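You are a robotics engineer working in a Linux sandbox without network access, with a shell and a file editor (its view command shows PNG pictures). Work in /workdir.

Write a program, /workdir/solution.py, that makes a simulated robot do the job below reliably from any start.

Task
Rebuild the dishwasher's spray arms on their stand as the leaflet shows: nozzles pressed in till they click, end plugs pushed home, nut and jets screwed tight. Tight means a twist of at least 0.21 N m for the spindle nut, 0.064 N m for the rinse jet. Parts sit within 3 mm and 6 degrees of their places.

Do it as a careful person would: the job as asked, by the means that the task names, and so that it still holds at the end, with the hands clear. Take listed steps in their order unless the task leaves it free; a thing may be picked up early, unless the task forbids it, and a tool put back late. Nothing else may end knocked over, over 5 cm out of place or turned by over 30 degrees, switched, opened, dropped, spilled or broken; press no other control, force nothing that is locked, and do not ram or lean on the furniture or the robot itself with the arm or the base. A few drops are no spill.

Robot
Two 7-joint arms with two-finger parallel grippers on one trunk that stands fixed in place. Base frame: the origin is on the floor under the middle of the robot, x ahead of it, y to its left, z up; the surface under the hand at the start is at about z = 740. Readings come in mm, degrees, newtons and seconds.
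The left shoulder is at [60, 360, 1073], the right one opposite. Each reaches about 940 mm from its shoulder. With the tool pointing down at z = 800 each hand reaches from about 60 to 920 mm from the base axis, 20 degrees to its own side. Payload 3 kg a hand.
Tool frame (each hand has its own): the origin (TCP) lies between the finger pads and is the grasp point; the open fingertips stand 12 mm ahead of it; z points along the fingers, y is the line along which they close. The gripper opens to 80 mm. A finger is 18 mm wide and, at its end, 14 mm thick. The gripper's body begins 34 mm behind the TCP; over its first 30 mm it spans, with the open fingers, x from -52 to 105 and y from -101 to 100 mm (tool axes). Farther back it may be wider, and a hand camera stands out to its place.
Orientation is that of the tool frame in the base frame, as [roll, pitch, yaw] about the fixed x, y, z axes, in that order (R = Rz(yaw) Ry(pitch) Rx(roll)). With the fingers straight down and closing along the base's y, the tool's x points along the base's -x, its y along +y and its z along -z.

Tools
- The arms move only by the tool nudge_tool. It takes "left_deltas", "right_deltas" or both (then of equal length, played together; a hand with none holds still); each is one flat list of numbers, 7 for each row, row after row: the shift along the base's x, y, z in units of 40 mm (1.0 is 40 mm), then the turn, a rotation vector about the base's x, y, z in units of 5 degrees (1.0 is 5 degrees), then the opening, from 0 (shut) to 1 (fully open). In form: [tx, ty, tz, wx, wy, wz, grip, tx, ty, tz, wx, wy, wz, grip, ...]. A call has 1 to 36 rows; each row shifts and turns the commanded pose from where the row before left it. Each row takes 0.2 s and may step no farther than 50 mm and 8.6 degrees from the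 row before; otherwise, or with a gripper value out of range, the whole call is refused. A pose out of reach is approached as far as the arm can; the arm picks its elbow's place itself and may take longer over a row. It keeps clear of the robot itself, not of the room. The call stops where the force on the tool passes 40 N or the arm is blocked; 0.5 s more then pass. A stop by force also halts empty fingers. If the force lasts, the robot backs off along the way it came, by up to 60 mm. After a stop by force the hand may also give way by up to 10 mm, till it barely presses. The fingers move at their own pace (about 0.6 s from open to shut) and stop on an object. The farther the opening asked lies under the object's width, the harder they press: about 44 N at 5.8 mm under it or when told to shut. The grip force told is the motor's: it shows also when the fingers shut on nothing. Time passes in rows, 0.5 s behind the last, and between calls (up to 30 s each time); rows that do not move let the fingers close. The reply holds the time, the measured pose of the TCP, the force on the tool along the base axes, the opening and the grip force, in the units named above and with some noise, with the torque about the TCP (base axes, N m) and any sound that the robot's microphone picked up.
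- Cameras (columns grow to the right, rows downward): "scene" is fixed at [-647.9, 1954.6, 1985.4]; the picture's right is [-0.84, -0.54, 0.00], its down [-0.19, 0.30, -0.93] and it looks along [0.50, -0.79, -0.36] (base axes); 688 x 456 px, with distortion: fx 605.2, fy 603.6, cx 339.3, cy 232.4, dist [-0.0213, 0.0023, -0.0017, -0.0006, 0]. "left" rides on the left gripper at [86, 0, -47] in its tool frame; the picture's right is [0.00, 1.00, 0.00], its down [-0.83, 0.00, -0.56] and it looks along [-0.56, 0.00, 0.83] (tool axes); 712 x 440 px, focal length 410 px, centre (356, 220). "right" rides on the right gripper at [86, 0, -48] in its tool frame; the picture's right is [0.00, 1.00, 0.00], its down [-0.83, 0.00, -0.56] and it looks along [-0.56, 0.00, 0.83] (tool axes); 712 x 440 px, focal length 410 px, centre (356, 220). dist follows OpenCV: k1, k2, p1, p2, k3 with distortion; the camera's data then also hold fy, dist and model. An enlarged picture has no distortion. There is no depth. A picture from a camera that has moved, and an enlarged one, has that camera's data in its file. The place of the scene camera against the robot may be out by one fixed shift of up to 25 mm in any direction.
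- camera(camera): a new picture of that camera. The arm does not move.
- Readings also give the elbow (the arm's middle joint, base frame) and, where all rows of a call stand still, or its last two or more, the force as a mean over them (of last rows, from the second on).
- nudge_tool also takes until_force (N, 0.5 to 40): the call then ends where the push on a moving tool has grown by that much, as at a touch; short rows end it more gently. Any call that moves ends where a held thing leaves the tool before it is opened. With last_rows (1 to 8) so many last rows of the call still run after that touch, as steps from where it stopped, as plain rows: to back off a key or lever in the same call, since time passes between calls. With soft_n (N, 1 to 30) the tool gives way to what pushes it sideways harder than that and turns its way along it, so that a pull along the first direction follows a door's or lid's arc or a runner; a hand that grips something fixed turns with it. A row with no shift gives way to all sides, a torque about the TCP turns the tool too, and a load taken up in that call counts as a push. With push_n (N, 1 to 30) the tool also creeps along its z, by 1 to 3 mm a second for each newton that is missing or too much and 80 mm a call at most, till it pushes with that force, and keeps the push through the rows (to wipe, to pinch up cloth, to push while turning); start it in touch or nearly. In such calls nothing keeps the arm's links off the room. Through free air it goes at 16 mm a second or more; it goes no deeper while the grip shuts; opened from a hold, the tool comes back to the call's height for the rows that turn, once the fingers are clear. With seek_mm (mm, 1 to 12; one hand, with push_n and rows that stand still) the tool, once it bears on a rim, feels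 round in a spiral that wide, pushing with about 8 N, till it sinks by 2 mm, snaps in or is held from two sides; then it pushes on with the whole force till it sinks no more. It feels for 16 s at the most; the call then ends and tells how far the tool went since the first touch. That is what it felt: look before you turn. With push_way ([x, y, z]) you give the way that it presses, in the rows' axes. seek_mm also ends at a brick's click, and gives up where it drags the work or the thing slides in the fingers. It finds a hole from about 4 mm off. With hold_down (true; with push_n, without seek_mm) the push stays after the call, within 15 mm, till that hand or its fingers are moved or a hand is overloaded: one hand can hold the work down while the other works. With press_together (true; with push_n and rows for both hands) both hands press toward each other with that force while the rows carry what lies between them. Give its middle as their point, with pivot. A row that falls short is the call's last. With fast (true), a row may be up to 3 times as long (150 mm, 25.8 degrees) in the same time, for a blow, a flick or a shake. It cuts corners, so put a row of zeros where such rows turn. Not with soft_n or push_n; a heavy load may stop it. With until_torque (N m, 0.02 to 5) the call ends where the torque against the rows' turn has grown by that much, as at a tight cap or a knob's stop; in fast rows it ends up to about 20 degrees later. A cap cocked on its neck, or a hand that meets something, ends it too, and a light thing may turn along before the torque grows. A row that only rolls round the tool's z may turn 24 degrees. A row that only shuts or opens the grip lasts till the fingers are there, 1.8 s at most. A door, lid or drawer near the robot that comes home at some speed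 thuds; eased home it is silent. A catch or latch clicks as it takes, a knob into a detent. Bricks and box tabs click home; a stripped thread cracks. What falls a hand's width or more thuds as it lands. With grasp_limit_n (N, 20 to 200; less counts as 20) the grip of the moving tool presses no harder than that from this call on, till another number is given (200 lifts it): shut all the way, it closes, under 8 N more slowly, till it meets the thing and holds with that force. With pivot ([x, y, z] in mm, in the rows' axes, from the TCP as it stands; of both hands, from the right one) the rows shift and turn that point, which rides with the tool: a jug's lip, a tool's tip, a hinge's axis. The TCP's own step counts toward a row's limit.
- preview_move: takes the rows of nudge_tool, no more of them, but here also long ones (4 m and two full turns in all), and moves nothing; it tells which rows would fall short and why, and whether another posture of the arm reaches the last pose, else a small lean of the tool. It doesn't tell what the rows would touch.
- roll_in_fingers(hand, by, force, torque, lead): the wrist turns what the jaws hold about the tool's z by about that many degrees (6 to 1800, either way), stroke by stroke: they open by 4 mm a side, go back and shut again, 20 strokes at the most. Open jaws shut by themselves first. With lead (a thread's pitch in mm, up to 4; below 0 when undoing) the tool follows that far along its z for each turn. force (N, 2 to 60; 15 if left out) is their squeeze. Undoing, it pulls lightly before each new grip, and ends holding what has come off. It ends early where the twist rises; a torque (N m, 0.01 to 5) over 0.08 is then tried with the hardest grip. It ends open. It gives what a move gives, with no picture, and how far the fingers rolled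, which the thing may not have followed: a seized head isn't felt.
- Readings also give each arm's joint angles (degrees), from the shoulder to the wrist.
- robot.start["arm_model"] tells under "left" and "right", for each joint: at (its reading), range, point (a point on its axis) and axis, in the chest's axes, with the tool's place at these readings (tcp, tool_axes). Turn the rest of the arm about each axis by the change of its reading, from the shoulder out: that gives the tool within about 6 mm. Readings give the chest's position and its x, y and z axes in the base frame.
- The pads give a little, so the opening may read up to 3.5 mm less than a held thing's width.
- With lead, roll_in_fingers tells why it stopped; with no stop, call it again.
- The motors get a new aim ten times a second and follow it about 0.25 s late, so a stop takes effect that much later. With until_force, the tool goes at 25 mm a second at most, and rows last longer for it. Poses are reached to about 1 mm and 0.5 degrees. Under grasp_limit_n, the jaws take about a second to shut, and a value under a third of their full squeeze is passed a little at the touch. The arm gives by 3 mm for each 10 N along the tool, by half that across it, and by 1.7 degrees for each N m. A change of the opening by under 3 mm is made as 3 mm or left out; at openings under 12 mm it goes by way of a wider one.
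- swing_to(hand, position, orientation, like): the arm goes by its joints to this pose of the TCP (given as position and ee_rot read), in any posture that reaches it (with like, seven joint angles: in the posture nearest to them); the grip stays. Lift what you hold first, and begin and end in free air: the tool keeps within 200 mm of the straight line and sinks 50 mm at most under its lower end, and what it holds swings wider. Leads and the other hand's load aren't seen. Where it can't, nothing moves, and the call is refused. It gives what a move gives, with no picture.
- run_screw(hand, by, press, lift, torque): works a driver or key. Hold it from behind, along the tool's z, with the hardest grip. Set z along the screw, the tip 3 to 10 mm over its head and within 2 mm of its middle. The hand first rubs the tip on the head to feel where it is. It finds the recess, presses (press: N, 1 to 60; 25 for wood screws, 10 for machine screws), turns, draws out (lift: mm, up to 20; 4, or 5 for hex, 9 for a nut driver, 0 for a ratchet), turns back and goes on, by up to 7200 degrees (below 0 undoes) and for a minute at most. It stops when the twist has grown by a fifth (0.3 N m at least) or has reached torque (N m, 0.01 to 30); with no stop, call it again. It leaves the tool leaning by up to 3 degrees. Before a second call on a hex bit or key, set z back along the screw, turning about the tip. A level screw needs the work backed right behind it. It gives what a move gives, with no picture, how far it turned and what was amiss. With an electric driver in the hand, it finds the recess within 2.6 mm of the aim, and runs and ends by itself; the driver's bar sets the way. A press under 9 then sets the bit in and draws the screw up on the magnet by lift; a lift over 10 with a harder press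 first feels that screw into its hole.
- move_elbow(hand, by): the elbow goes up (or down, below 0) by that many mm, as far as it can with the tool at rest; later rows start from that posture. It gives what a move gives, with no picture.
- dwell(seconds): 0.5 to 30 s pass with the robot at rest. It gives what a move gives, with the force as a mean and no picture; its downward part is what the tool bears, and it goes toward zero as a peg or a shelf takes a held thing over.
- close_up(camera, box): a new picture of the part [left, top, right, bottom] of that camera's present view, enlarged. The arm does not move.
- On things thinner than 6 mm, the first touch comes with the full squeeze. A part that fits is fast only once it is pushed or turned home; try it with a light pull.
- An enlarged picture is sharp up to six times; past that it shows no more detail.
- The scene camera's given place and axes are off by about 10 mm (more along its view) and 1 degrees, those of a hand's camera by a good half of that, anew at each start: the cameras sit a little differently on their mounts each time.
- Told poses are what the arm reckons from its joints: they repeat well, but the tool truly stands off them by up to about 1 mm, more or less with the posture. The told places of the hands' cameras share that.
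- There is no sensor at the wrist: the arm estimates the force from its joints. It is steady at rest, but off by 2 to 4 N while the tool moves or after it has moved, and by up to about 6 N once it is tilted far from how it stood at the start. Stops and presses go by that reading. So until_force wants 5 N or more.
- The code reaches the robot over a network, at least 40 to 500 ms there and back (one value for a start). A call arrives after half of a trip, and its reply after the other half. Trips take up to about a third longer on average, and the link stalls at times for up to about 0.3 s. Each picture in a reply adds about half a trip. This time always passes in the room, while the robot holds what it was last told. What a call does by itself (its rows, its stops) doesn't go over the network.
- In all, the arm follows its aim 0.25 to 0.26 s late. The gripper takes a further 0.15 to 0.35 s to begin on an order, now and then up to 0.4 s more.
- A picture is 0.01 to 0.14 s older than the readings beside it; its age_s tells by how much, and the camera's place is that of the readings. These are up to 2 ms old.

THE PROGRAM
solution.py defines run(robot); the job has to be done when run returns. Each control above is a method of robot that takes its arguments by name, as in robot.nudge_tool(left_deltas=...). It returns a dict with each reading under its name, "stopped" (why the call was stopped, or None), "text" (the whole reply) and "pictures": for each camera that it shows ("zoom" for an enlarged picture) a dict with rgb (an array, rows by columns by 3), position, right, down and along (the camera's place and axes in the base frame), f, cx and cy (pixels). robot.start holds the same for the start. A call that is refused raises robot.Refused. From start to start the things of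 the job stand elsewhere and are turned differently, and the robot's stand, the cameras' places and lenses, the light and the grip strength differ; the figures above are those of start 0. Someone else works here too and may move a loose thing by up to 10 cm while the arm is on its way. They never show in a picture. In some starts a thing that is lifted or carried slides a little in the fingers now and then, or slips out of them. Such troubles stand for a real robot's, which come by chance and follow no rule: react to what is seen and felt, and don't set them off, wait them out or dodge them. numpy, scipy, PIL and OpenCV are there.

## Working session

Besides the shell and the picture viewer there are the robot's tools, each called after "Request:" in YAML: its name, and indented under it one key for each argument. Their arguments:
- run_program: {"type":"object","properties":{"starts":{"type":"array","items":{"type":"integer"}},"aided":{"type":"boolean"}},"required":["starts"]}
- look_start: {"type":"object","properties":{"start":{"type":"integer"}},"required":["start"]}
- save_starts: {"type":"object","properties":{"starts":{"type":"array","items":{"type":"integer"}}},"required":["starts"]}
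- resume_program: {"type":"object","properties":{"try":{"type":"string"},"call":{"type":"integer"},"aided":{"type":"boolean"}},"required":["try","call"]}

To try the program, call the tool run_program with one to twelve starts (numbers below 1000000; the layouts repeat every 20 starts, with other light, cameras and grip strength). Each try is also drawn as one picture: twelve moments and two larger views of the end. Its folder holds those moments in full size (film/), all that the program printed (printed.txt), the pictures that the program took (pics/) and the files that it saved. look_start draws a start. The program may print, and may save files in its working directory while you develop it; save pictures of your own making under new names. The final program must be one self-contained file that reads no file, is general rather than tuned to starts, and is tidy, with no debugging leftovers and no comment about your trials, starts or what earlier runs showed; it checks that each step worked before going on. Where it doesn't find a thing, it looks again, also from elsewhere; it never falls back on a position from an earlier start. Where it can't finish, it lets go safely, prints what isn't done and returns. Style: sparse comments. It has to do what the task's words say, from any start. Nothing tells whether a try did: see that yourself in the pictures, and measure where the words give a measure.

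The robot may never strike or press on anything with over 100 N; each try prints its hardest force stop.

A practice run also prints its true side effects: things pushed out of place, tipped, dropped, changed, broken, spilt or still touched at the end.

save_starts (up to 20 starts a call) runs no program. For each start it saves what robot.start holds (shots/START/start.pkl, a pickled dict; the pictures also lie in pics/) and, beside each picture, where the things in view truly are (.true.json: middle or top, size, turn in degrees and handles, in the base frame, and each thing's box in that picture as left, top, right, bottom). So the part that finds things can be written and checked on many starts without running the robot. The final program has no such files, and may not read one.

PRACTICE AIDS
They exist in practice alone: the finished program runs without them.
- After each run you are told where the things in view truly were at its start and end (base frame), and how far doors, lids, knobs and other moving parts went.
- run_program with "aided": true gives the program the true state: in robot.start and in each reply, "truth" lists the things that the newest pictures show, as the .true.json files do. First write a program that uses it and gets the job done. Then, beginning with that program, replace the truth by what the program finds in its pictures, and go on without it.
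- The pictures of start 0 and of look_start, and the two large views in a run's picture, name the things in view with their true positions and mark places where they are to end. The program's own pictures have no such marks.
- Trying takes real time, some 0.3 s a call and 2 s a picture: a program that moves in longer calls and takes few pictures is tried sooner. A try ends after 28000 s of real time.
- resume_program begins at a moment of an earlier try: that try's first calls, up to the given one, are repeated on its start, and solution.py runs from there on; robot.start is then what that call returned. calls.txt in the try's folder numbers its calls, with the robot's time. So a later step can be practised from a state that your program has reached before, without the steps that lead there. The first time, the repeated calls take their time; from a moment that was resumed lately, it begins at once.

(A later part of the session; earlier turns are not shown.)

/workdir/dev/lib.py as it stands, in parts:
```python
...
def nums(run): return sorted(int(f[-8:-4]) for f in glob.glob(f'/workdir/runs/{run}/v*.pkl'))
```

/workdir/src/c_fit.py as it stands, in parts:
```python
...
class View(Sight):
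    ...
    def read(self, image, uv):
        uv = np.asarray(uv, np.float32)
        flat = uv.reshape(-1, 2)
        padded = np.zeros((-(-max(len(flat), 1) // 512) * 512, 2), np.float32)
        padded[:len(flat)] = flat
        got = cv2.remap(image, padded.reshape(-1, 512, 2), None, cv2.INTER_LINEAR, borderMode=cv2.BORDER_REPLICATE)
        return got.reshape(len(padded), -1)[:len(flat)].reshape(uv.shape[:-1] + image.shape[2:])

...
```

```bash
cd /workdir; cat dev/off.py dev/insp.py dev/hooks.py dev/m1.py dev/mv.py; W=200 dev/lg 035_start44 805 | head -70
```

```text
os_=__import__('os'); os_.environ['OFFLINE']='1'
exec(open('/workdir/dev/lib.py').read()); exec(open('/workdir/dev/hooks.py').read())
class Fake:
    Refused=ValueError
    def __init__(s,st): s.start=pickle.load(open(f'/workdir/shots/{st%20}/start.pkl','rb'))
def getjob(run,n=None):
    fs=sorted(glob.glob(f'/workdir/runs/{run}/s0*.pkl')+glob.glob(f'/workdir/runs/{run}/s1*.pkl'))
    f=[f for f in fs if n is None or int(os.path.basename(f)[1:5])<=n][-1]
    job=Job(Fake(int(run.split('start')[1].split('_')[0])))
    d=pickle.load(open(f,'rb'))
    if d['things'][1][0]=='leaflet':
        T=d['things']; T[1:4]=[T[2],T[3],T[1]]
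        if T[3][1] and (T[3][1][0][0]<750): T[3]=('leaflet',(vec(T[0][1][0][0]+320,0,740),np.eye(3)),None,False)
    restore(job,d)
    for a in job.arms: a.pose=a.aim
    return job
def open_seats(job,key):
    return [s for g in job.steps for s in g if s.kind is KINDS[key] and not s.part]
# insp.py NAME-FILTER RUN... : repeat the inspections offline
exec(open('/workdir/dev/off.py').read())
import re
flt=sys.argv[1]; VERB=os.environ.get('V')
_log=log
def log(*a):
    if a[0]=='inspect': LAST[:]=a
    if VERB: print('      ',*a)
LAST=[]
ims=[]
for run in sys.argv[2:]:
    only=None
    if ':' in run: run,only=run.split(':'); only=[int(x) for x in only.split(',')]
    run=run.replace('_','_start') if 'start' not in run else run
    dr=pickle.load(open(f'/workdir/runs/{run}/draw.pkl','rb'))
    dumps=sorted(int(os.path.basename(f)[1:5]) for f in glob.glob(f'/workdir/runs/{run}/s[01]*.pkl'))
    for l in open(f'/workdir/runs/{run}/log.txt',errors='ignore'):
        m=re.match(r'\[\d+ \d+s\] inspect (\d+) ([a-z ]+) \[.*\] (\S+) (\S+)',l)
        if not m or not re.search(flt,m[2]): continue
        n,name=int(m[1]),m[2]
        if only and n not in only: continue
        e=[d for d in dr if d[0]==n and d[1]==name]
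        if not e: continue
        job=getjob(run,n); p=e[-1][2]
        seat=min((s for g in job.steps for s in g if s.kind.name==name),key=lambda s:norm(s.pose.p-p))
        if not seat.part:
            seat.part=next(t for t in job.site.all(seat.kind) if not t.host); seat.part.place(Pose(seat.pose.p,swing(e[-1][3][:,2],seat.pose.R[:,2])@e[-1][3])); seat.part.attach(seat.host)
        if name=='spindle nut': seat.part.place(seat.pose.shifted(EZ*max(0,float(m[3])+1)))
        big=seat.kind.shape.radius>50
        vs=[loadv(run,n)] if big else [loadv(run,n-1),loadv(run,n)]
        # the host as it was believed at the last sighting before
        prev=[d for d in dr if d[0]<n-1 and d[1]==seat.host.name]
        st=[d for d in dr if d[0]<n-1 and d[1]=='stand']
        if st: job.stand.place(Pose(st[-1][2],st[-1][3]))
        if prev: seat.host.place(Pose(prev[-1][2],prev[-1][3]))
        arm=next(a for a in job.arms if a.side==vs[0].side)
        for v in vs: v.cast=arm.cast
        it=iter(vs); arm.look=lambda points=None: next(it)
        short=job.inspect(arm,seat)
        T=(vs[-1].truth or [])+(vs[0].truth or [])
        me=min((t for t in T if name.split()[-1] in t['name']),key=lambda t:norm(vec(*t['centre'])-seat.pose(seat.kind.shape.middle)),default=None)
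        tr=None
        if me:
            c=vec(*me['centre'])
            if name=='end plug':
                w=[t for t in T if 'wash' in t['name']]; tr=w and round(norm((c-vec(*w[0]['centre']))[:2])-144,1)
            else: tr=round(c[2]-seat.pose(seat.kind.shape.middle)[2],1)
        print(run,n,name,'old',m[3],m[4],'new',LAST[4],LAST[5],'true',tr,me and me['tilt'],'  <<<' if short is None or (isinstance(tr,float) and (short<HOME)!=(tr<2)) else '',flush=True)
        if only: ims+=[draw(v,[(seat.host.shape,seat.host.pose),(seat.part.shape,seat.part.pose)],1,job.site.bodies()) for v in vs]
if ims: mont(ims,4,sc=.55)
# ---- dev hooks
import pickle, time, os, traceback
np.set_printoptions(suppress=True, linewidth=220, precision=2)
LOG = open('log.txt', 'w') if not os.environ.get('OFFLINE') else None
STATE = dict(n=0, t=0, views=0, truth=None)
def log(*a):
    print(f"[{STATE['n']} {STATE['t']:.0f}s]", *a, file=LOG, flush=True)
def ps(P):
    return f"{np.round(P.p,1)} z{np.round(P.R[:,2],3)} yaw {P.yaw:.1f}"
class Spy:
    def __init__(s, r): s.r = r; s.start = r.start; s.Refused = r.Refused
    def __getattr__(s, name):
        def call(**k):
            STATE['n'] += 1
            r = getattr(s.r, name)(**k)
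            STATE['t'] = r.get('time', STATE['t']); STATE['truth'] = r.get('truth', STATE['truth'])
            if name not in ('camera', 'close_up'):
                hs = [h for h in ('left', 'right') if h + '_deltas' in k or k.get('hand') == h]
                extra = [l for l in r['text'].split('\n') if not l.startswith(('left_', 'right_', 'chest', 'time', 'left joints', 'right joints'))]
                log('  .', name, {a: (len(b) // 7 if a.endswith('deltas') else b) for a, b in k.items()},
                    *[f"{r[h+'_position']} {r[h+'_ee_rot']} F{r[h+'_wrist_force']} T{r[h+'_wrist_torque']} w{r[h+'_width']} g{r[h+'_grasp_force']} q{[round(x) for x in r[h+'_joint angles']]}" for h in hs if h + '_position' in r], *extra)
            return r
        return call
_look = Arm.look
def look(self, points=None):
    v = _look(self, points)
    v.n = STATE['n']; v.side = self.side; v.width = self.width
    if LOG: pickle.dump(dict(side=self.side, jpg=cv2.imencode('.jpg', v.rgb, [cv2.IMWRITE_JPEG_QUALITY, 97])[1], f=v.f, cx=v.centre[0] + .5, cy=v.centre[1] + .5, tool=(v.tool.p, v.tool.R), mount=(self.mount.p, self.mount.R), width=self.width, truth=STATE['truth']), open(f'v{v.n:04d}.pkl', 'wb'))
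    return v
Arm.look = look
DRAW = []
def dump(job, name):
    ix = {id(t): k for k, t in enumerate(job.site.things)}
    P = lambda p: p and (p.p, p.R)
    pickle.dump(dict(n=STATE['n'], start={k: v for k, v in job.robot.start.items() if k not in ('pictures', 'truth')}, things=[(t.name, P(t.local), ix.get(id(t.host)), t.lost) for t in job.site.things],
                     seats=[[(ix.get(id(s.part)), s.done) for s in g] for g in job.steps], arms=[(P(a.mount), a.cast, P(a.aim), a.opening) for a in job.arms]), open(f's{STATE["n"]:04d}_{name}.pkl', 'wb'))
    pickle.dump(DRAW, open('draw.pkl', 'wb'))
def restore(job, d):
    for t, (_, p, h, lost) in zip(job.site.things, d['things']): t.host, t.local, t.lost = None if h is None else job.site.things[h], p and Pose(*p), lost
    STATE['n'] = d['n']
    for k, g in enumerate(job.steps):
        for j, s in enumerate(g):
            if 'seats' in d: p, s.done = d['seats'][k][j]; s.part = None if p is None else job.site.things[p]
            elif s.host.pose:
                s.part = next((t for t in job.site.all(s.kind) if t.host and norm(t.pose.p - s.pose.p) < 5), None); s.done = bool(s.part)
    for a, (m, c, aim, o) in zip(job.arms, d['arms']): a.mount, a.cast, a.aim, a.opening = Pose(*m), c, Pose(*aim), o
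def truth(*names):
    log('TRUTH', [(t['name'], t['centre'], t['yaw'], t['tilt']) for t in STATE['truth'] or [] if any(n in t['name'] for n in names)])
RESUME = None
def begin(robot):
    spy = Spy(robot)
    if RESUME: spy.start = RESUME['start']
    job = Job(spy)
    if RESUME:
        restore(job, RESUME)
        for a in job.arms: a.note(robot.start)
    return job
def run(robot):
    job = begin(robot)
    try:
        if not RESUME: job.survey(); dump(job, 'survey')
        for seats in job.steps: job.do_step(seats)
        job.check_plugs()
    except Exception:
        log(traceback.format_exc())
    dump(job, 'end')
    job.withdraw()
    log('UNDONE', [seat.kind.name for seats in job.steps for seat in seats if not seat.done])
# mv.py cols scale run:n,n,... run:n-n
exec(open('/workdir/dev/lib.py').read())
K={k.name:k for k in KINDS.values()}; ims=[]
for a in sys.argv[3:]:
  run,spec=a.split(':'); run=run if 'start' in run else run.replace('_','_start'); al=nums(run); ns=[]
  for s in spec.split(','):
    lo,hi=(map(int,s.split('-')) if '-' in s else (int(s),)*2); ns+=[n for n in al if lo<=n<=hi]
  try: D=pickle.load(open(f'/workdir/runs/{run}/draw.pkl','rb'))
  except Exception: D=[]
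  for n in ns:
    v=loadv(run,n); im=draw(v,[(K[d[1]].shape,Pose(d[2],d[3])) for d in D if d[0]==n and d[1] not in('board',) and not os.environ.get('RAW')])[::-1,::-1].copy()
    cv2.putText(im,run[9:]+' '+str(n),(8,425),0,1.1,(255,255,0),2); ims.append(im)
mont(ims,int(sys.argv[1]),sc=float(sys.argv[2]),flip=False)
[805 1828s]   . nudge_tool {'left_deltas': 7, 'until_force': 9} [482.0, 16.2, 785.9] [-179.8, -0.3, -169.6] F[-0.1, 0.2, 0.8] T[0.02, -0.16, 0.13] w49.9 g0.1 q[28, 29, 10, 127, -11, 25, 57]
[807 1831s] grip end plug 35.3 36 [-0.06 -0.06 -0.26  0.01 -0.07  0.1 ]
[808 1832s]   . nudge_tool {'left_deltas': 1, 'until_force': 6} [481.1, 16.4, 785.8] [179.9, 0.1, -169.2] F[-0.9, 0.7, 0.4] T[0.04, -0.04, -0.01] w35.3 g31.0 q[28, 29, 10, 127, -12, 24, 58]
[808 1832s] advance 1 6 False 1.0 [-0.9  0.7  0.4] False
[809 1834s]   . nudge_tool {'left_deltas': 11, 'until_force': 11} [483.1, 16.2, 785.9] [179.9, 0.0, -169.2] F[-2.3, 1.5, 0.2] T[-0.12, -0.08, -0.06] w35.3 g31.2 q[28, 29, 10, 127, -12, 25, 58] stopped
[809 1834s] advance -10 11 True -1.0 [-2.3  1.5  0.2] False
[813 1839s] sight 813 wash arm [-0.44  0.16 -0.03 -0.   -0.    0.02] 0.94
[814 1839s]    hyp [-1.94 -0.25  0.01  0.24 -0.72  0.19] 0.71
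[814 1839s]    hyp [-2.07 -0.25  0.11  0.22 -0.73  0.15] 0.72
[814 1839s] inspect 814 end plug [-1.94 -0.25  0.01  0.24 -0.72  0.19] 2.0 0.71
[814 1839s] TRUTH [('spray arm stand', [634.0, 44.0, 793.0], 10.0, 0), ('steel wash arm', [635.0, 44.0, 788.0], 10.0, 0), ('arm end plug', [779.0, 71.0, 782.0], 13.0, 176), ('arm end plug', [492.0, 18
[816 1845s] sight 816 stand [ 0.07  0.28 -0.06 -0.   -0.   -0.22] 0.75
[817 1845s] sight 817 wash arm [ 0.97  0.32  0.03 -0.   -0.    0.18] 0.77
[818 1845s]    hyp [ 1.63  0.45 -0.05 -0.02 -0.03 -0.87] 0.34
[818 1845s]    hyp [ 2.67  0.66 -0.08 -0.11  0.21  1.12] 0.42
[818 1845s] inspect 818 end plug [ 1.63  0.45 -0.05 -0.02 -0.03 -0.87] 1.7 0.34
[820 1850s] sight 820 stand [ 0.28  0.07  0.   -0.    0.    0.15] 0.77
[821 1850s] sight 821 wash arm [-0.14 -0.23  0.01  0.    0.   -0.21] 0.74
[822 1850s]    hyp [ 2.01  0.34  0.27 -0.22  0.19  1.88] 0.28
[822 1850s]    hyp [ 2.52  0.09  0.   -0.03  0.3   1.13] 0.35
[822 1850s] inspect 822 end plug [ 2.01  0.34  0.27 -0.22  0.19  1.88] 2.0 0.28
[824 1856s] sight 824 stand [-0.13  0.13  0.02 -0.    0.   -0.09] 0.83
[825 1856s] sight 825 wash arm [ 0.02 -0.18  0.01 -0.   -0.    0.09] 0.72
[826 1856s]    hyp [ 1.74  0.22  0.02  0.18  0.11 -1.08] 0.41
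[826 1856s]    hyp [ 2.24  0.8  -0.11 -0.25 -0.12 -0.34] 0.43
[826 1856s] inspect 826 end plug [ 1.74  0.22  0.02  0.18  0.11 -1.08] 1.8 0.41
[828 1863s] sight 828 stand [-0.26 -0.36 -0.04 -0.    0.   -0.03] 0.77
[829 1863s] sight 829 wash arm [ 0.25  0.23  0.03 -0.   -0.    0.16] 0.78
[830 1863s]    hyp [ 1.85  0.52 -0.15 -0.05 -0.09 -0.3 ] 0.4
[830 1863s]    hyp [ 2.06  0.83 -0.1  -0.14  0.07 -1.09] 0.39
[830 1863s] inspect 830 end plug [ 1.85  0.52 -0.15 -0.05 -0.09 -0.3 ] 1.9 0.4
[830 1863s] TROUBLE the end plug is not in its place
[834 1873s] sight 834 stand [ 0.26  0.33 -0.01 -0.   -0.    0.05] 0.76
[835 1873s] sight 835 wash arm [-0.26 -0.11 -0.01  0.    0.   -0.18] 0.74
[836 1873s]    hyp [ 1.98  0.23  0.27 -0.12  0.22  2.1 ] 0.32
[836 1873s]    hyp [ 2.51  0.11 -0.01  0.02  0.38  1.18] 0.35
[836 1873s] inspect 836 end plug [ 2.51  0.11 -0.01  0.02  0.38  1.18] 2.5 0.35
[840 1884s] found end plug [784.8  80.7 758. ] z[ 0.07 -1.    0.  ] yaw 4.0 0.58
[840 1884s] plan end plug left 80.4 RELAY [784.79  80.73 758.  ] [-2. -0.] [580.   255.   778.05] [58. -0.] [ 2.51 11.05 15.1 ] 31 7.0
[841 1884s]   . preview_move {'left_deltas': 11} every row is in reach
[842 1884s]   . preview_move {'left_deltas': 17} every row is in reach
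[844 1902s] sight 844 stand [0. 0. 0. 0. 0. 0.] None
[844 1902s] sight 844 leaflet [0. 0. 0. 0. 0. 0.] None
[844 1902s] sight 844 end plug [ 7.5  -7.71 -0.    0.    0.   12.59] 0.37
[846 1908s] found end plug [780.3  51.6 740. ] z[0. 0. 1.] yaw 20.2 0.62
[846 1908s] TROUBLE found no way to take the end plug
[847 1917s] TROUBLE found no way to take the end plug
[852 1927s] found end plug [780.9  72.5 740. ] z[0. 0. 1.] yaw 5.9 0.54
[852 1927s] TROUBLE found no way to take the end plug
[857 1950s] found end plug [784.5  80.7 758. ] z[ 0.07 -1.    0.  ] yaw 4.1 0.56
[857 1950s] plan end plug left 80.4 RELAY [784.52  80.73 758.  ] [-2. -0.] [580.   255.   778.05] [58. -0.] [ 2.51 11.05 15.1 ] 31 7.0
[858 1950s]   . preview_move {'left_deltas': 11} every row is in reach
[859 1950s]   . preview_move {'left_deltas': 17} every row is in reach
[861 1964s] sight 861 stand [0. 0. 0. 0. 0. 0.] None
[861 1964s] sight 861 leaflet [0. 0. 0. 0. 0. 0.] None
[861 1964s] sight 861 end plug [ 8.16 -7.67  0.   -0.   -0.   11.97] 0.36
[863 1970s] found end plug [774.2  49.2 740. ] z[0. 0. 1.] yaw 112.1 0.64
[863 1970s] TROUBLE found no way to take the end plug
[868 1986s] found end plug [780.9  73.9 749. ] z[0.96 0.28 0.  ] yaw 16.1 0.56
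[868 1986s] plan end plug left 6.4 RELAY [780.9   73.93 749.  ] [16.  0.] [695.   240.   767.85] [-150.  -30.] [12.35  0.    7.  ] 36 7.0
[869 1986s]   . preview_move {'left_deltas': 9} every row is in reach
[870 1986s]   . preview_move {'left_deltas': 29} every row is in reach
[872 2003s] sight 872 stand [0. 0. 0. 0. 0. 0.] None
[872 2003s] sight 872 leaflet [0. 0. 0. 0. 0. 0.] None
[872 2003s] sight 872 end plug [-12.93  11.07   3.29  -4.61  12.17   9.16] 0.14
[880 2064s]   . swing_to {'hand': 'right', 'position': [620.0, -280.0, 1060.0], 'orientation': [180, 0, 180], 'like': [3.2336796311418277, 3.683496456539477, 4.989069458623932, 115.64782149763968, -0.
[892 2088s]   . swing_to {'hand': 'left', 'position': [620.0, 280.0, 1060.0], 'orientation': [180, 0, 180], 'like': [8.004395123880489, 3.6356461847138917, 0.12171780574446502, 115.6925145067443, -0.0
[902 2103s] sight 894 board [-0.55  0.08 -0.04  0.    0.    0.14] 0.85
[902 2103s] sight 882 board [ 0.44 -1.99  0.02  0.    0.    0.5 ] 0.72
[904 2139s]   . swing_to {'hand': 'right', 'position': [620.0, -280.0, 1060.0], 'orientation': [180, 0, 180], 'like': [3.2336796311418277, 3.683496456539477, 4.989069458623932, 115.64782149763968, -0.
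```

```bash
cd /workdir; cat src/c_fit.py
```

```text
# ---------------------------------------------------------------- pictures

def edge_field(tone):
    """Edge directions as doubled angles, so that both polarities count alike."""
    smooth = cv2.GaussianBlur(tone, (0, 0), 0.7)
    gx, gy = (cv2.Sobel(smooth, cv2.CV_32F, *d, scale=1 / 8) for d in ((1, 0), (0, 1)))
    xx, yy, xy = (gx * gx).mean(2), (gy * gy).mean(2), (gx * gy).mean(2)
    return np.dstack([xx - yy, 2 * xy]) / (xx + yy + 0.015 ** 2)[..., None]


def hues(rgb):
    r, g, b = cv2.split(np.log(rgb.astype(np.float32) + 8))
    return np.dstack([r - g, b - g, (r + g + b) / 3])


def colour_cast(rgb):
    """How far a camera's colours are off, judged by the bench's wood."""
    off = hues(rgb[::4, ::4]).reshape(-1, 3) - WOOD
    wood = (np.abs(off) < vec(0.13, 0.15, 0.45)).all(1)
    return np.median(off[wood], 0) * vec(1, 1, 0) if wood.mean() > 0.1 else np.zeros(3)


class Sight:
    """A camera at a pose, with the things that may stand in its way."""

    def __init__(self, camera, blockers, f=410.0, centre=(356, 220), size=(712, 440)):
        self.camera, self.blockers, self.f = camera, list(blockers), f
        self.centre, self.size = vec(*centre) - 0.5, vec(*size)

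    def project(self, points):
        q = (np.asarray(points) - self.camera.p) @ self.camera.R
        return self.centre + self.f * q[..., :2] / np.maximum(q[..., 2:], 1.0)

    def inside(self, uv, border=3):
        return np.all((uv >= border) & (uv < self.size - border), -1)

    def scale(self, point):
        """Pixels for each mm at that point."""
        return self.f / max((point - self.camera.p) @ self.camera.R[:, 2], 1.0)

    def scale_of(self, shape, pose):
        cloud = pose(shape.cloud)
        inside = self.inside(self.project(cloud))
        return self.scale((cloud[inside] if inside.any() else cloud).mean(0))

    def shows(self, points, blockers=()):
        seen = self.inside(self.project(points))
        for shape, pose in self.blockers + list(blockers):
            back, sight = pose.inv(), points - self.camera.p
            to = pose(shape.middle) - self.camera.p
            share = np.clip(sight @ to / np.sum(sight ** 2, 1), 0, 1)
            near = seen & (np.linalg.norm(share[:, None] * sight - to, axis=1) < shape.radius)
            if near.any():
                seen[near] = ~shape.hides(back(self.camera.p), back(points[near]))
        return seen


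class View(Sight):
    """A picture from a hand's camera."""

    def __init__(self, picture, tool, mount, blockers=(), cast=None):
        self.rgb, self.tool = np.asarray(picture['rgb'], np.uint8), tool
        super().__init__(tool @ mount, blockers, picture['f'], (picture['cx'], picture['cy']), self.rgb.shape[1::-1])
        self.cast = colour_cast(self.rgb) if cast is None else cast
        self.tone = cv2.GaussianBlur(np.log(self.rgb.astype(np.float32) + 25), (0, 0), 0.9)
        self._slopes, self._likeness = None, {}

    def read(self, image, uv):
        uv = np.asarray(uv, np.float32)
        flat = uv.reshape(-1, 2)
        padded = np.zeros((-(-max(len(flat), 1) // 512) * 512, 2), np.float32)
        padded[:len(flat)] = flat
        got = cv2.remap(image, padded.reshape(-1, 512, 2), None, cv2.INTER_LINEAR, borderMode=cv2.BORDER_REPLICATE)
        return got.reshape(len(padded), -1)[:len(flat)].reshape(uv.shape[:-1] + image.shape[2:])

    def slopes(self, blur):
        if self._slopes is None:
            self._slopes = edge_field(self.tone)
        return cv2.GaussianBlur(self._slopes, (0, 0), blur) * np.float32(np.hypot(1, blur / 2))

    def likeness(self, colour):
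        """How well each pixel has that colour, from 0 to 1."""
        if colour not in self._likeness:
            mean, spread = COLOURS[colour]
            off = (hues(cv2.GaussianBlur(self.rgb, (0, 0), 0.8)) - self.cast - mean) / spread
            self._likeness[colour] = (1 / (1 + (np.sum(off ** 2, 2) / 2) ** 2)).astype(np.float32)
        return self._likeness[colour]

    def outline(self, shape, pose, blockers=(), spacing=6.0):
        """The shape's visible edge points and tangents, in its own frame."""
        return shape.edges(pose.inv()(self.camera.p), spacing / self.scale_of(shape, pose), lambda p: self.shows(pose(p), blockers))

    def normals(self, points, tangents):
        uv = self.project(points)
        along = unit(self.project(points + 0.1 * tangents) - uv)
        return uv, along[..., ::-1] * vec(-1, 1)

    def nearest_edges(self, uv, normal, reach):
        """For each point the offset along its normal to the likeliest edge, and that edge's strength."""
        span = int(np.ceil(2.2 * reach)) + 2
        steps = np.arange(-span, span + 1)
        line = uv[:, None] + steps[:, None] * normal[:, None]
        side = normal[:, None, ::-1] * vec(1, -1)
        profile = sum(self.read(self.tone, line + k * side) for k in (-2, 0, 2)) / 3
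        slope = np.sqrt(np.mean((profile[:, 2:] - profile[:, :-2]) ** 2, 2)) / 2
        left, mid, right = slope[:, :-2], slope[:, 1:-1], slope[:, 2:]
        steps = steps[2:-2]
        strength = mid / (mid + 0.015) * ((mid >= left) & (mid > right) & (mid > 0.005))
        best = np.argmax(strength * np.exp(-0.5 * (steps / reach) ** 2), 1)
        left, mid, right, strength = (a[np.arange(len(uv)), best] for a in (left, mid, right, strength))
        return steps[best] + 0.5 * (right - left) / np.maximum(2 * mid - left - right, 1e-6) * (strength > 0), strength


class Match:
    """Edge points of a shape, paired with the picture's edges."""

    def __init__(self, view, shape, pose, reach, blockers=()):
        self.view, self.reach = view, reach
        self.points, self.tangents = view.outline(shape, pose, blockers)
        uv, self.normal = view.normals(pose(self.points), self.tangents @ pose.R.T)
        self.offset, self.strength = view.nearest_edges(uv, self.normal, reach)
        self.uv = uv + self.offset[:, None] * self.normal
        self.weight = np.sqrt(self.strength)

    def misses(self, pose):
        return np.sum((self.view.project(pose(self.points)) - self.uv) * self.normal, 1)

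    def agreement(self, tolerance):
        return self.strength * np.exp(-0.5 * (self.offset / tolerance) ** 2)


def slide(views, shape, pose, offsets, yaws=(0,), grain=1.0, blockers=()):
    """Scores the shape's edges at every shift and yaw; gives an array, yaws by shifts."""
    score, count = np.zeros((len(yaws), len(offsets))), np.zeros((len(yaws), 1))
    for view in views:
        scale = view.scale_of(shape, pose)
        field = view.slopes(max(0.7, 0.6 * grain * scale))
        for k, yaw in enumerate(yaws):
            turned = Pose(pose.p, rz(yaw) @ pose.R)
            points, tangents = view.outline(shape, turned, blockers, max(5.0, 1.5 * grain * scale))
            points, tangents = (a[::1 + len(a) // 160] for a in (points, tangents))
            if len(points):
                _, n = view.normals(turned(points), tangents @ turned.R.T)
                doubled = np.c_[n[:, 0] ** 2 - n[:, 1] ** 2, 2 * n[:, 0] * n[:, 1]]
                uv = view.project(turned(points) + offsets[:, None])
                score[k] += np.sum(np.sum(view.read(field, uv) * doubled, 2) * view.inside(uv), 1)
                count[k] += len(points)
    return score / np.maximum(count, 8)


def grid(spans, step, axes=np.eye(3)):
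    ticks = [np.arange(-round(s / step), round(s / step) + 1) * step for s in spans]
    return np.stack(np.meshgrid(*ticks), -1).reshape(-1, 3) @ axes.T


def fit(views, shape, pose, slack, reach=1.0, blockers=(), axes=np.eye(3)):
    """Draws a pose onto the pictures' edges. slack is its leeway in mm and degrees along axes.

    Gives the pose and a quality from 0 to 1."""
    basis = np.kron(np.eye(2), axes) * np.asarray(slack, float)
    x = np.zeros(6)
    for share in (1.0, 0.7, 0.45, 0.3, 0.2, 0.15):
        now = pose.nudged(basis @ x)
        matches = [Match(v, shape, now, max(1.3, reach * share * v.scale_of(shape, now)), blockers) for v in views]
        if sum(len(m.points) for m in matches) < 8:
            return pose, 0.0
        weight = np.concatenate([m.weight / m.reach for m in matches])

        def misses(y):
            return np.concatenate([m.misses(pose.nudged(basis @ y)) for m in matches])

        reaches = np.concatenate([np.full(len(m.points), m.reach) for m in matches])
        for _ in range(3):
            r = misses(x)
            J = np.column_stack([(misses(x + 0.01 * e) - r) / 0.01 if s else 0 * r for e, s in zip(np.eye(6), slack)])
            w = (weight / (1 + (r / reaches) ** 2)) ** 2 / 4
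            x = x - np.linalg.solve(J.T @ (J * w[:, None]) + np.eye(6), J.T @ (w * r) + x)
    pose = pose.nudged(basis @ x)
    return pose, quality(views, shape, pose, blockers)


def quality(views, shape, pose, blockers=()):
    """The share of the shape's edges that the pictures show. Pictures from several places get more leeway."""
    leeway = 0.25 if all(norm(v.tool.p - views[0].tool.p) < 5 for v in views) else 1.5
    matches = [Match(v, shape, pose, max(1.0, leeway * v.scale_of(shape, pose)), blockers) for v in views]
    scores = np.concatenate([m.agreement(m.reach) for m in matches])
    across = np.concatenate([np.abs(m.tangents[:, 0]) < 0.9 for m in matches])
    share = scores.sum() / max(len(scores), 20)
    # A long thing's long edges alone don't tell whether it has moved along them.
    return float(min(share, 0.15 + scores[across].mean()) if shape.radius > 50 and across.sum() > 8 else share)


def home_in(views, shape, pose, spans, grain, yaw_span=0.0, blockers=(), axes=np.eye(3), down_to=0.8):
    """Searches the shifts (and yaws) round a pose, from coarse to fine."""
    spans = np.asarray(spans, float)
    while True:
        step = np.degrees(grain / shape.radius)
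        yaws = np.arange(-round(yaw_span / step), round(yaw_span / step) + 1) * step
        offsets = grid(spans, grain, axes)
        score = slide(views, shape, pose, offsets, yaws, grain, blockers)
        k, j = np.unravel_index(score.argmax(), score.shape)
        pose = Pose(pose.p + offsets[j], rz(yaws[k]) @ pose.R)
        if grain <= down_to:
            return pose
        spans, yaw_span, grain = np.minimum(spans, 1.5 * grain), min(yaw_span, step), grain / 2


def tint(views, kind, pose, blockers=()):
    """How well the placed thing shows its colour, from 0 to 1."""
    points, values = pose(kind.core), []
    for view in views:
        values += list(view.read(view.likeness(kind.colour), view.project(points[view.shows(points, blockers)])))
    return float(np.sum(values) / max(len(values), 8))


def standing_out(tone, radius):
    """How far each pixel differs from the ground round it, from 0 to 1."""
    ground = cv2.medianBlur(((tone[1::3, 1::3] - 3.2) * 100).astype(np.uint8), 2 * radius + 1)
    off = np.mean((tone - cv2.resize(ground.astype(np.float32) / 100 + 3.205, tone.shape[1::-1])) ** 2, 2)
    return off / (off + 0.07 ** 2)


class Overhead:
    """Pictures laid on a level plane, where a thing's outline from above can be searched for everywhere."""

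    def __init__(self, views, kind, z, step, region, blockers):
        self.step = step
        xs, ys = (np.arange(low, high, step) for low, high in zip(*region))
        self.points = points = np.dstack([*np.meshgrid(xs, ys), np.full((len(ys), len(xs)), z)])
        total, weights = 0.0, 1e-3
        for view in views:
            uv, coarse = view.project(points), points[1::3, 1::3]
            seen = view.shows(coarse.reshape(-1, 3), blockers).reshape(coarse.shape[:2]).astype(np.float32)
            seen = cv2.resize(cv2.erode(seen, np.ones((3, 3))), (len(xs), len(ys)))
            weight = (seen * unit(view.camera.p - points)[..., 2] ** 10).astype(np.float32)[..., None]
            tone = view.read(cv2.GaussianBlur(view.tone, (0, 0), 0.3 * step), uv)
            edges, colour = edge_field(tone), view.read(view.likeness(kind.colour), uv)
            edges -= 0.8 * cv2.GaussianBlur(edges, (0, 0), 3)
            if kind.shape.radius < 50:
                colour *= standing_out(tone, int(17 / step))
            elif kind.grips:
                colour *= 0.25 * standing_out(tone, int(40 / step))
            total, weights = total + weight * np.dstack([edges, colour]), weights + weight
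        self.fields = total / weights

    def score(self, shape, R):
        half = int((shape.radius + norm(shape.middle)) / self.step) + 5
        size, pose = 2 * half + 1, Pose(R=R)
        points, tangents = shape.edges(R.T @ EZ * 1e4, self.step)
        points, (tx, ty, _) = pose(points), (tangents @ R.T).T
        cells = tuple(np.round(points[:, 1::-1] / self.step).astype(int).T + half)
        stamps = np.zeros((3, size, size), np.float32)
        np.add.at(stamps[0], cells, (ty * ty - tx * tx) / len(points))
        np.add.at(stamps[1], cells, -2 * tx * ty / len(points))
        for hull in shape.hulls:
            cv2.fillConvexPoly(stamps[2], cv2.convexHull(np.round(pose(hull)[:, :2] / self.step + half).astype(np.int32)), 1)
        around = cv2.dilate(stamps[2], np.ones((9, 9))) - cv2.dilate(stamps[2], np.ones((3, 3)))
        stamps[2] = 0.6 * stamps[2] / stamps[2].sum() - 0.4 * around / around.sum()
        return sum(cv2.filter2D(field, -1, cv2.GaussianBlur(stamp, (0, 0), 0.6), borderType=cv2.BORDER_CONSTANT)
                   for field, stamp in zip(cv2.split(self.fields), stamps))


def guesses(views, kind, rest, floor, region, count, blockers=(), free=None):
    """The likeliest places of a thing that rests that way on that height; free tells where it may lie."""
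    shape = LEAFLET_FOOT if kind.shape is LEAFLET else kind.shape
    step = float(np.clip(shape.radius / 50, 1.5, 3.5))
    widest = max((rest(h) for h in shape.hulls), key=lambda h: np.ptp(h[:, :2], axis=0).prod())
    top = widest[:, 2].max() - (0 if abs(rest.R[2, 2]) > 0.99 else 0.35 * np.ptp(widest[:, 2]))
    if free:
        xy = np.moveaxis(np.mgrid[tuple(slice(low, high, 10) for low, high in zip(*region))], 0, -1)
        xy = xy[free(xy, floor)]
        if not len(xy):
            return []
        region = xy.min(0) - 15, xy.max(0) + 15
    plane = Overhead(views, kind, floor + top, step, region, blockers)
    if free:
        plane.fields[~free(plane.points, floor)] = 0
    period = 360 / kind.order if abs(rest.R[2, 2]) > 0.99 else 360
    yaws = np.linspace(0, period, int(np.ceil(np.radians(period) * shape.radius / (3 * step))), endpoint=False)
    if shape is LEAFLET_FOOT:
        yaws = yaws[np.abs(wrap(yaws)) < 50]
    best, best_yaw = np.full(plane.points.shape[:2], -9.0), np.zeros(plane.points.shape[:2])
    for yaw in yaws:
        score = plane.score(shape, rz(yaw) @ rest.R)
        best_yaw[score > best] = yaw
        best = np.maximum(best, score)
    found = []
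    while len(found) < count and best.max() > 0.1:
        j, i = np.unravel_index(best.argmax(), best.shape)
        found.append(Pose((*plane.points[j, i, :2], floor), rz(best_yaw[j, i])) @ rest)
        cv2.circle(best, (int(i), int(j)), int(min(0.7 * shape.radius, 0.5 * np.ptp(shape.cloud, axis=0)[:2].min()) / step), -9, -1)
    return found


def find_mount(views, poses):
    """Where the camera sits on the hand, from the stand's pose in each view and from the open fingers.

    Gives the mount, the stand's pose and by how many mm the views disagree."""
    stand = Pose((*poses[0].p[:2], TABLE), rz(poses[0].yaw))
    matches, fingers, x = [Match(v, STAND, p, 1.5) for v, p in zip(views, poses)], [], np.zeros(15)
    leeway = vec(30, 30, 30, 3, 3, 3, 99, 99, 0.5, 0.2, 0.2, 99, 0.6, 0.6, 0.6)

    def misses(y):
        for view in views:
            view.camera = view.tool @ MOUNT.nudged(y[:6])
        return np.concatenate([0.3 * m.weight * m.misses(stand.nudged(y[6:12])) for m in matches] + [y / leeway] +
                              [0.2 * m.weight * m.misses(m.view.tool @ Pose(y[12:])) for m in fingers])

    for reach in (7, 3, 1.5, None):
        x = least_squares(misses, x, loss='soft_l1', f_scale=0.2).x
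        misses(x)
        if reach:
            fingers = [Match(v, v.blockers[0][0], v.tool @ Pose(x[12:]), reach) for v in views]
    stand = stand.nudged(x[6:12])
    scatter = max(np.sqrt(np.average(m.misses(stand) ** 2, weights=m.weight + 1e-6)) / m.view.scale(stand.p) for m in matches)
    return MOUNT.nudged(x[:6]), stand, scatter
```

```bash
cd /workdir; python3 dev/mv.py 3 0.7 035_44:814,818,822,826,830,836 035_23:389,388; python3 - <<'E'
exec(open('/workdir/dev/off.py').read())
print(nums('035_start23')[90:130])
E
```

```text
[371, 372, 388, 389, 393, 394, 415, 416, 427, 429, 430, 431, 442, 443, 445, 446, 450, 464, 465, 472, 473, 481, 483, 484, 485, 490, 491, 492, 494, 495, 496, 498, 499, 500, 507, 514, 516, 517, 518, 545]
```

View /tmp/m.png

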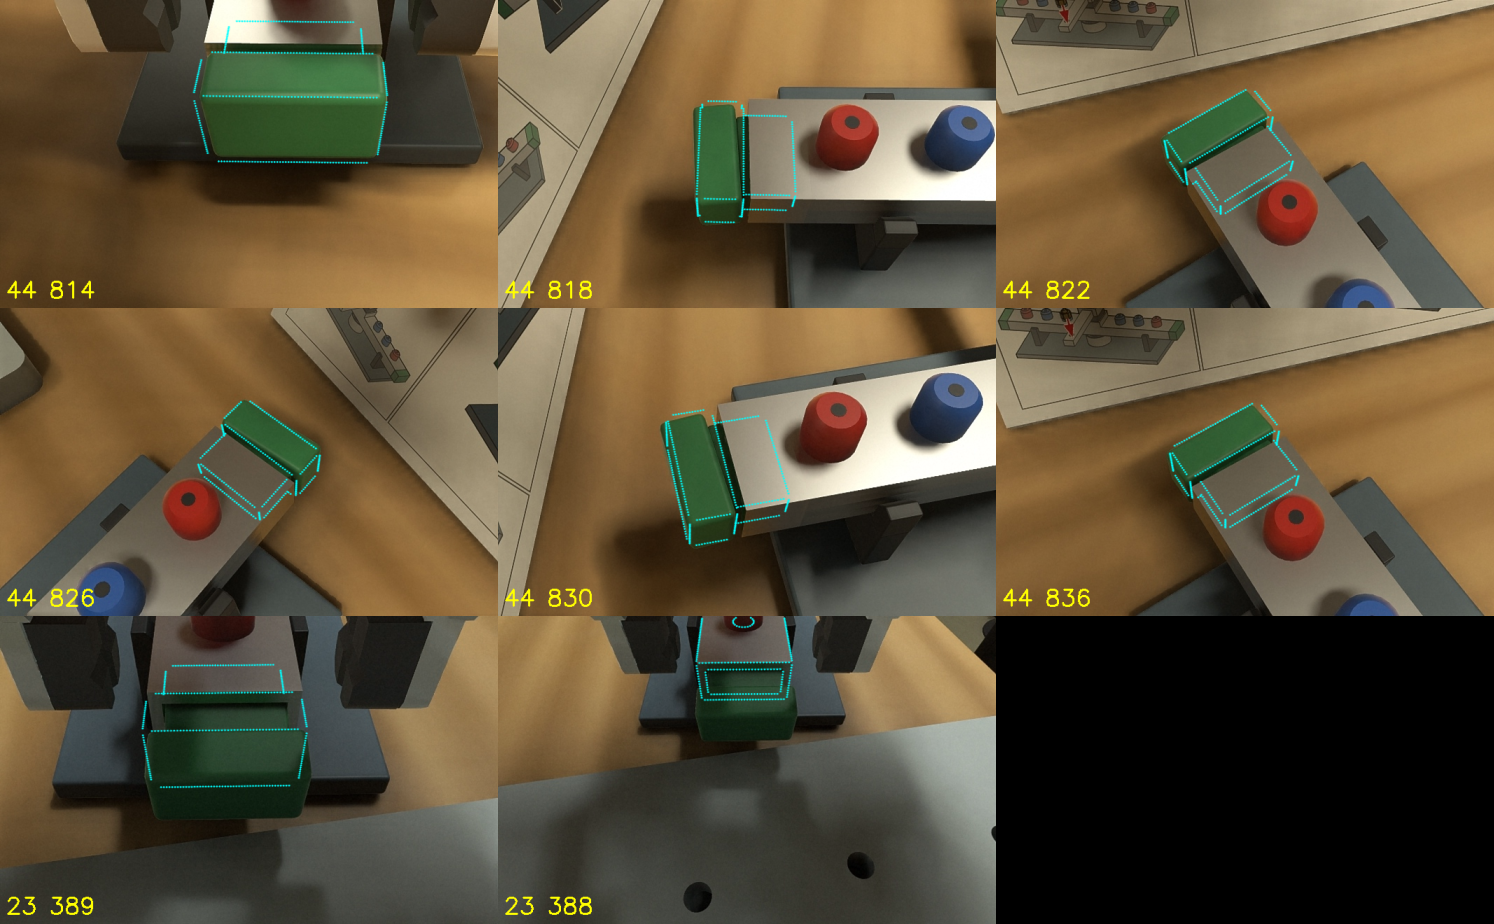

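```bash
cd /workdir; grep -al "hold_down" runs/*/log.txt runs/*/calls.txt 2>/dev/null | head; cat dev/m3.py dev/m4.py dev/creep.py; ls runs | head -40 | tr '\n' ' '; W=220 dev/lg 035_start23 372 | head -30
```

```text
def run(robot):
    job = begin(robot)
    arm = job.arms[0]; arm.aim = arm.pose
    log('start', arm.joints, robot.start['right_elbow'])
    for by in (400, 400):
        r = arm.note(job.robot.move_elbow(hand='right', by=by)); log(r['right_elbow'], arm.joints, r['time'])
    arm.aim = arm.pose
    for p, yaw in (((330, 140, 900), 10), ((590, -200, 900), 75)):
        job.travel(arm, Pose(p, stance(yaw)))
    job.park(arm)
    r = arm.note(job.robot.move_elbow(hand='right', by=400)); log(r['right_elbow'], arm.joints, r['time'])
    arm.aim = arm.pose
    job.travel(arm, Pose((377, 128, 900), stance(-120)))
    job.park(arm)
    r = arm.note(job.robot.move_elbow(hand='right', by=400)); log(r['right_elbow'], arm.joints, r['time'])
def run(robot):
    job = begin(robot)
    for a in job.arms: a.aim = a.pose
    arm = next(a for a in job.arms if not a.parked)
    job.wash.place(Pose(*WASH))
    seat = min((s for g in job.steps[2:4] for s in g), key=lambda s: norm(s.pose.p - arm.pose.p))
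    thing = next(t for t in job.site.all(seat.kind) if not t.host); thing.held = True
    arm.load = thing, arm.pose.inv() @ seat.pose
    log(job.entered(arm, seat)); truth('nozzle'); log(seat.pose.p)
    dump(job, 'end')
import sys,glob,pickle,re,numpy as np
for run in sys.argv[1:]:
    T={}
    for l in open(f'/workdir/runs/{run}/log.txt',errors='ignore'):
        m=re.match(r'\[(\d+) (\d+)s\]',l)
        if m: T[int(m[1])]=int(m[2])
    hist={1:[], -1:[]}; ax=None
    for f in sorted(glob.glob(f'/workdir/runs/{run}/v*.pkl')):
        n=int(f[-8:-4]); tr=pickle.load(open(f,'rb'))['truth'] or []
        w=[t for t in tr if 'wash arm' in t['name']]
        if not w or w[0]['centre'][2]<785: continue
        c=np.array(w[0]['centre'])
        for t in tr:
            if 'plug' in t['name']:
                d=np.array(t['centre'])-c
                if abs(np.hypot(*d[:2])-144)<8 and abs(d[2]+5.5)<2:
                    if ax is None: ax=d
                    hist[int(np.sign(d@ax))].append((T.get(n,T.get(n-1,0)),round(np.hypot(*d[:2])-144,1),t['tilt']))
    print(run)
    for h in hist.values():
        out=[];last=-999
        for e in h:
            if e[0]-last>90: out.append(f'{e[0]}s:{e[1]}/{e[2]}'); last=e[0]
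        print('   ',' '.join(out))
002_start0 003_start0 004_start0 005_start0 005_start1 005_start2 005_start3 005_start4 005_start6 006_start0 006_start10 006_start13 006_start14 006_start16 006_start2 006_start3 006_start5 006_start7 006_start8 007_start0 007_start14 007_start3 007_start7 008_start14 009_start14 010_start14 011_start14 012_start14 013_start14 013_start3 014_start14 014_start3 015_start14 016_start14 017_start14 018_start14 019_start14 020_start14 021_start14 022_start14 [372 708s] mouth 372 wash arm [ 0.01 -0.06 -0.02] 0.85
[374 713s] over [-0.31 -0.06 -0.02 -0.11 -0.04 -0.03] [0.4 0.7 1.9]
[375 716s]   . nudge_tool {'left_deltas': 15, 'until_force': 6} [509.2, 246.0, 787.8] [-179.9, -0.1, 81.7] F[0.9, 1.8, -0.9] T[-0.09, 0.09, -0.03] w35.5 g32.7 q[4, 21, 8, 143, -10, 17, -77] stopped in row 9 (left hand): 
[375 716s] advance 1 6 True 12.0 [ 0.9  1.8 -0.9] False
[377 727s]   . nudge_tool {'left_deltas': 4, 'push_n': 9, 'push_way': [-0.14550359147798758, -0.98935620764056, -0.0017318400833968301], 'seek_mm': 3} [510.3, 239.2, 791.3] [-179.3, 0.0, 81.6] F[1.8, 3.4, 0.2] T[-0.07, 0
[379 730s]   . nudge_tool {'left_deltas': 5, 'until_force': 6} [510.3, 239.4, 791.3] [-179.3, 0.0, 81.6] F[0.5, 2.9, 0.1] T[-0.12, 0.16, -0.12] w35.5 g33.2 q[4, 21, 9, 142, -10, 18, -76] stopped in row 5 (left hand): the
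[379 730s] advance 1 6 True 5.7 [0.5 2.9 0.1] False
[381 748s]   . nudge_tool {'left_deltas': 4, 'push_n': 9, 'push_way': [-0.14550359147798758, -0.98935620764056, -0.0017318400833968301], 'seek_mm': 3} [507.8, 236.1, 790.9] [-178.7, 0.9, 81.2] F[1.3, 9.3, 1.1] T[-0.48, 0
[383 750s]   . nudge_tool {'left_deltas': 2, 'until_force': 6} [507.4, 236.4, 791.0] [-179.6, 0.9, 81.4] F[1.0, 8.0, 1.1] T[-0.5, -0.1, 0.14] w35.5 g33.1 q[2, 21, 11, 143, -10, 18, -77]
[383 750s] advance 1 6 False 2.2 [1.  8.  1.1] False
[384 753s]   . nudge_tool {'left_deltas': 13, 'until_force': 11} [507.4, 233.1, 790.8] [-179.7, 1.4, 81.6] F[1.4, 3.6, 0.9] T[-0.28, 0.23, 0.02] w35.5 g33.3 q[2, 21, 12, 143, -9, 17, -77] stopped in row 10 (left hand): t
[384 753s] advance -10 11 True -1.1 [1.4 3.6 0.9] False
[388 756s] sight 388 wash arm [-3.08 -4.25  0.01  0.    0.   -0.41] 0.85
[389 756s]    hyp [-0.22 -0.88 -0.12 -0.01 -0.07  0.16] 0.44
[389 756s]    hyp [ 0.77  4.77  0.07  0.09  0.02 -0.3 ] 0.4
[389 756s] inspect 389 end plug [-0.22 -0.88 -0.12 -0.01 -0.07  0.16] -0.9 0.44
[389 756s] TRUTH [('spray arm stand', [483.0, 74.0, 793.0], 81.0, 0), ('steel wash arm', [482.0, 72.0, 788.0], -99.0, 0), ('arm end plug', [505.0, 223.0, 781.0], 81.0, 171), ('arm end plug', [659.0, 306.0, 775.0], 152.0,
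[389 756s] plan end plug left 5.2 RELAY [658.36 306.46 759.92] [-89. -15.] [645.     0.   747.79] [60. 45.] [-2.19  0.   15.16] 36 7.0
[390 756s]   . preview_move {'left_deltas': 13} every row is in reach
[391 756s]   . preview_move {'left_deltas': 23} every row is in reach
[393 769s] sight 393 board [-0.74  0.52 -0.01  0.    0.    0.14] 0.86
[393 769s] sight 393 end plug [ 0.41  0.1  -0.15  0.    0.   -1.18] 0.55
[394 769s] sight 394 end plug [-0.06 -0.42 -0.34  0.    0.    0.81] 0.67
[396 774s]   . nudge_tool {'left_deltas': 7, 'until_force': 9} [658.5, 308.1, 775.2] [-180.0, 15.0, 91.0] F[1.0, 1.8, 0.2] T[-0.07, 0.36, 0.01] w50.5 g0.1 q[-12, 38, 15, 115, 13, 29, -100]
[400 779s] grip end plug 35.3 36 [ 0.32  0.28 -0.29  0.    0.    0.14]
[405 794s]   . nudge_tool {'left_deltas': 15, 'until_force': 5} [651.2, 10.2, 757.2] [179.9, -45.2, -119.9] F[1.7, -0.6, 1.5] T[0.11, 0.31, -0.31] w35.3 g33.0 q[16, 57, 7, 81, 46, 61, 50] stopped in row 12 (left hand): t
[405 794s] laid [ 0.37  0.11 -0.16 -0.14  0.16  0.03] [ 1.7 -0.6  1.5]
[408 798s] plan end plug right 1.2 final [645.   0. 749.] [60.  7.] [457.42 -82.81 782.22] [81.  7.] [-6.45  0.    2.81] 36 7.0
[411 810s]   . swing_to {'hand': 'right', 'position': [620.0, -280.0, 1060.0], 'orientation': [180, 0, 180], 'like': [2.0798255271574217, 3.700975894277538, 6.226352004165773, 115.6593546496916, -0.5133892704275123, 60.6
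[412 810s]   . preview_move {'right_deltas': 19} every row is in reach
```

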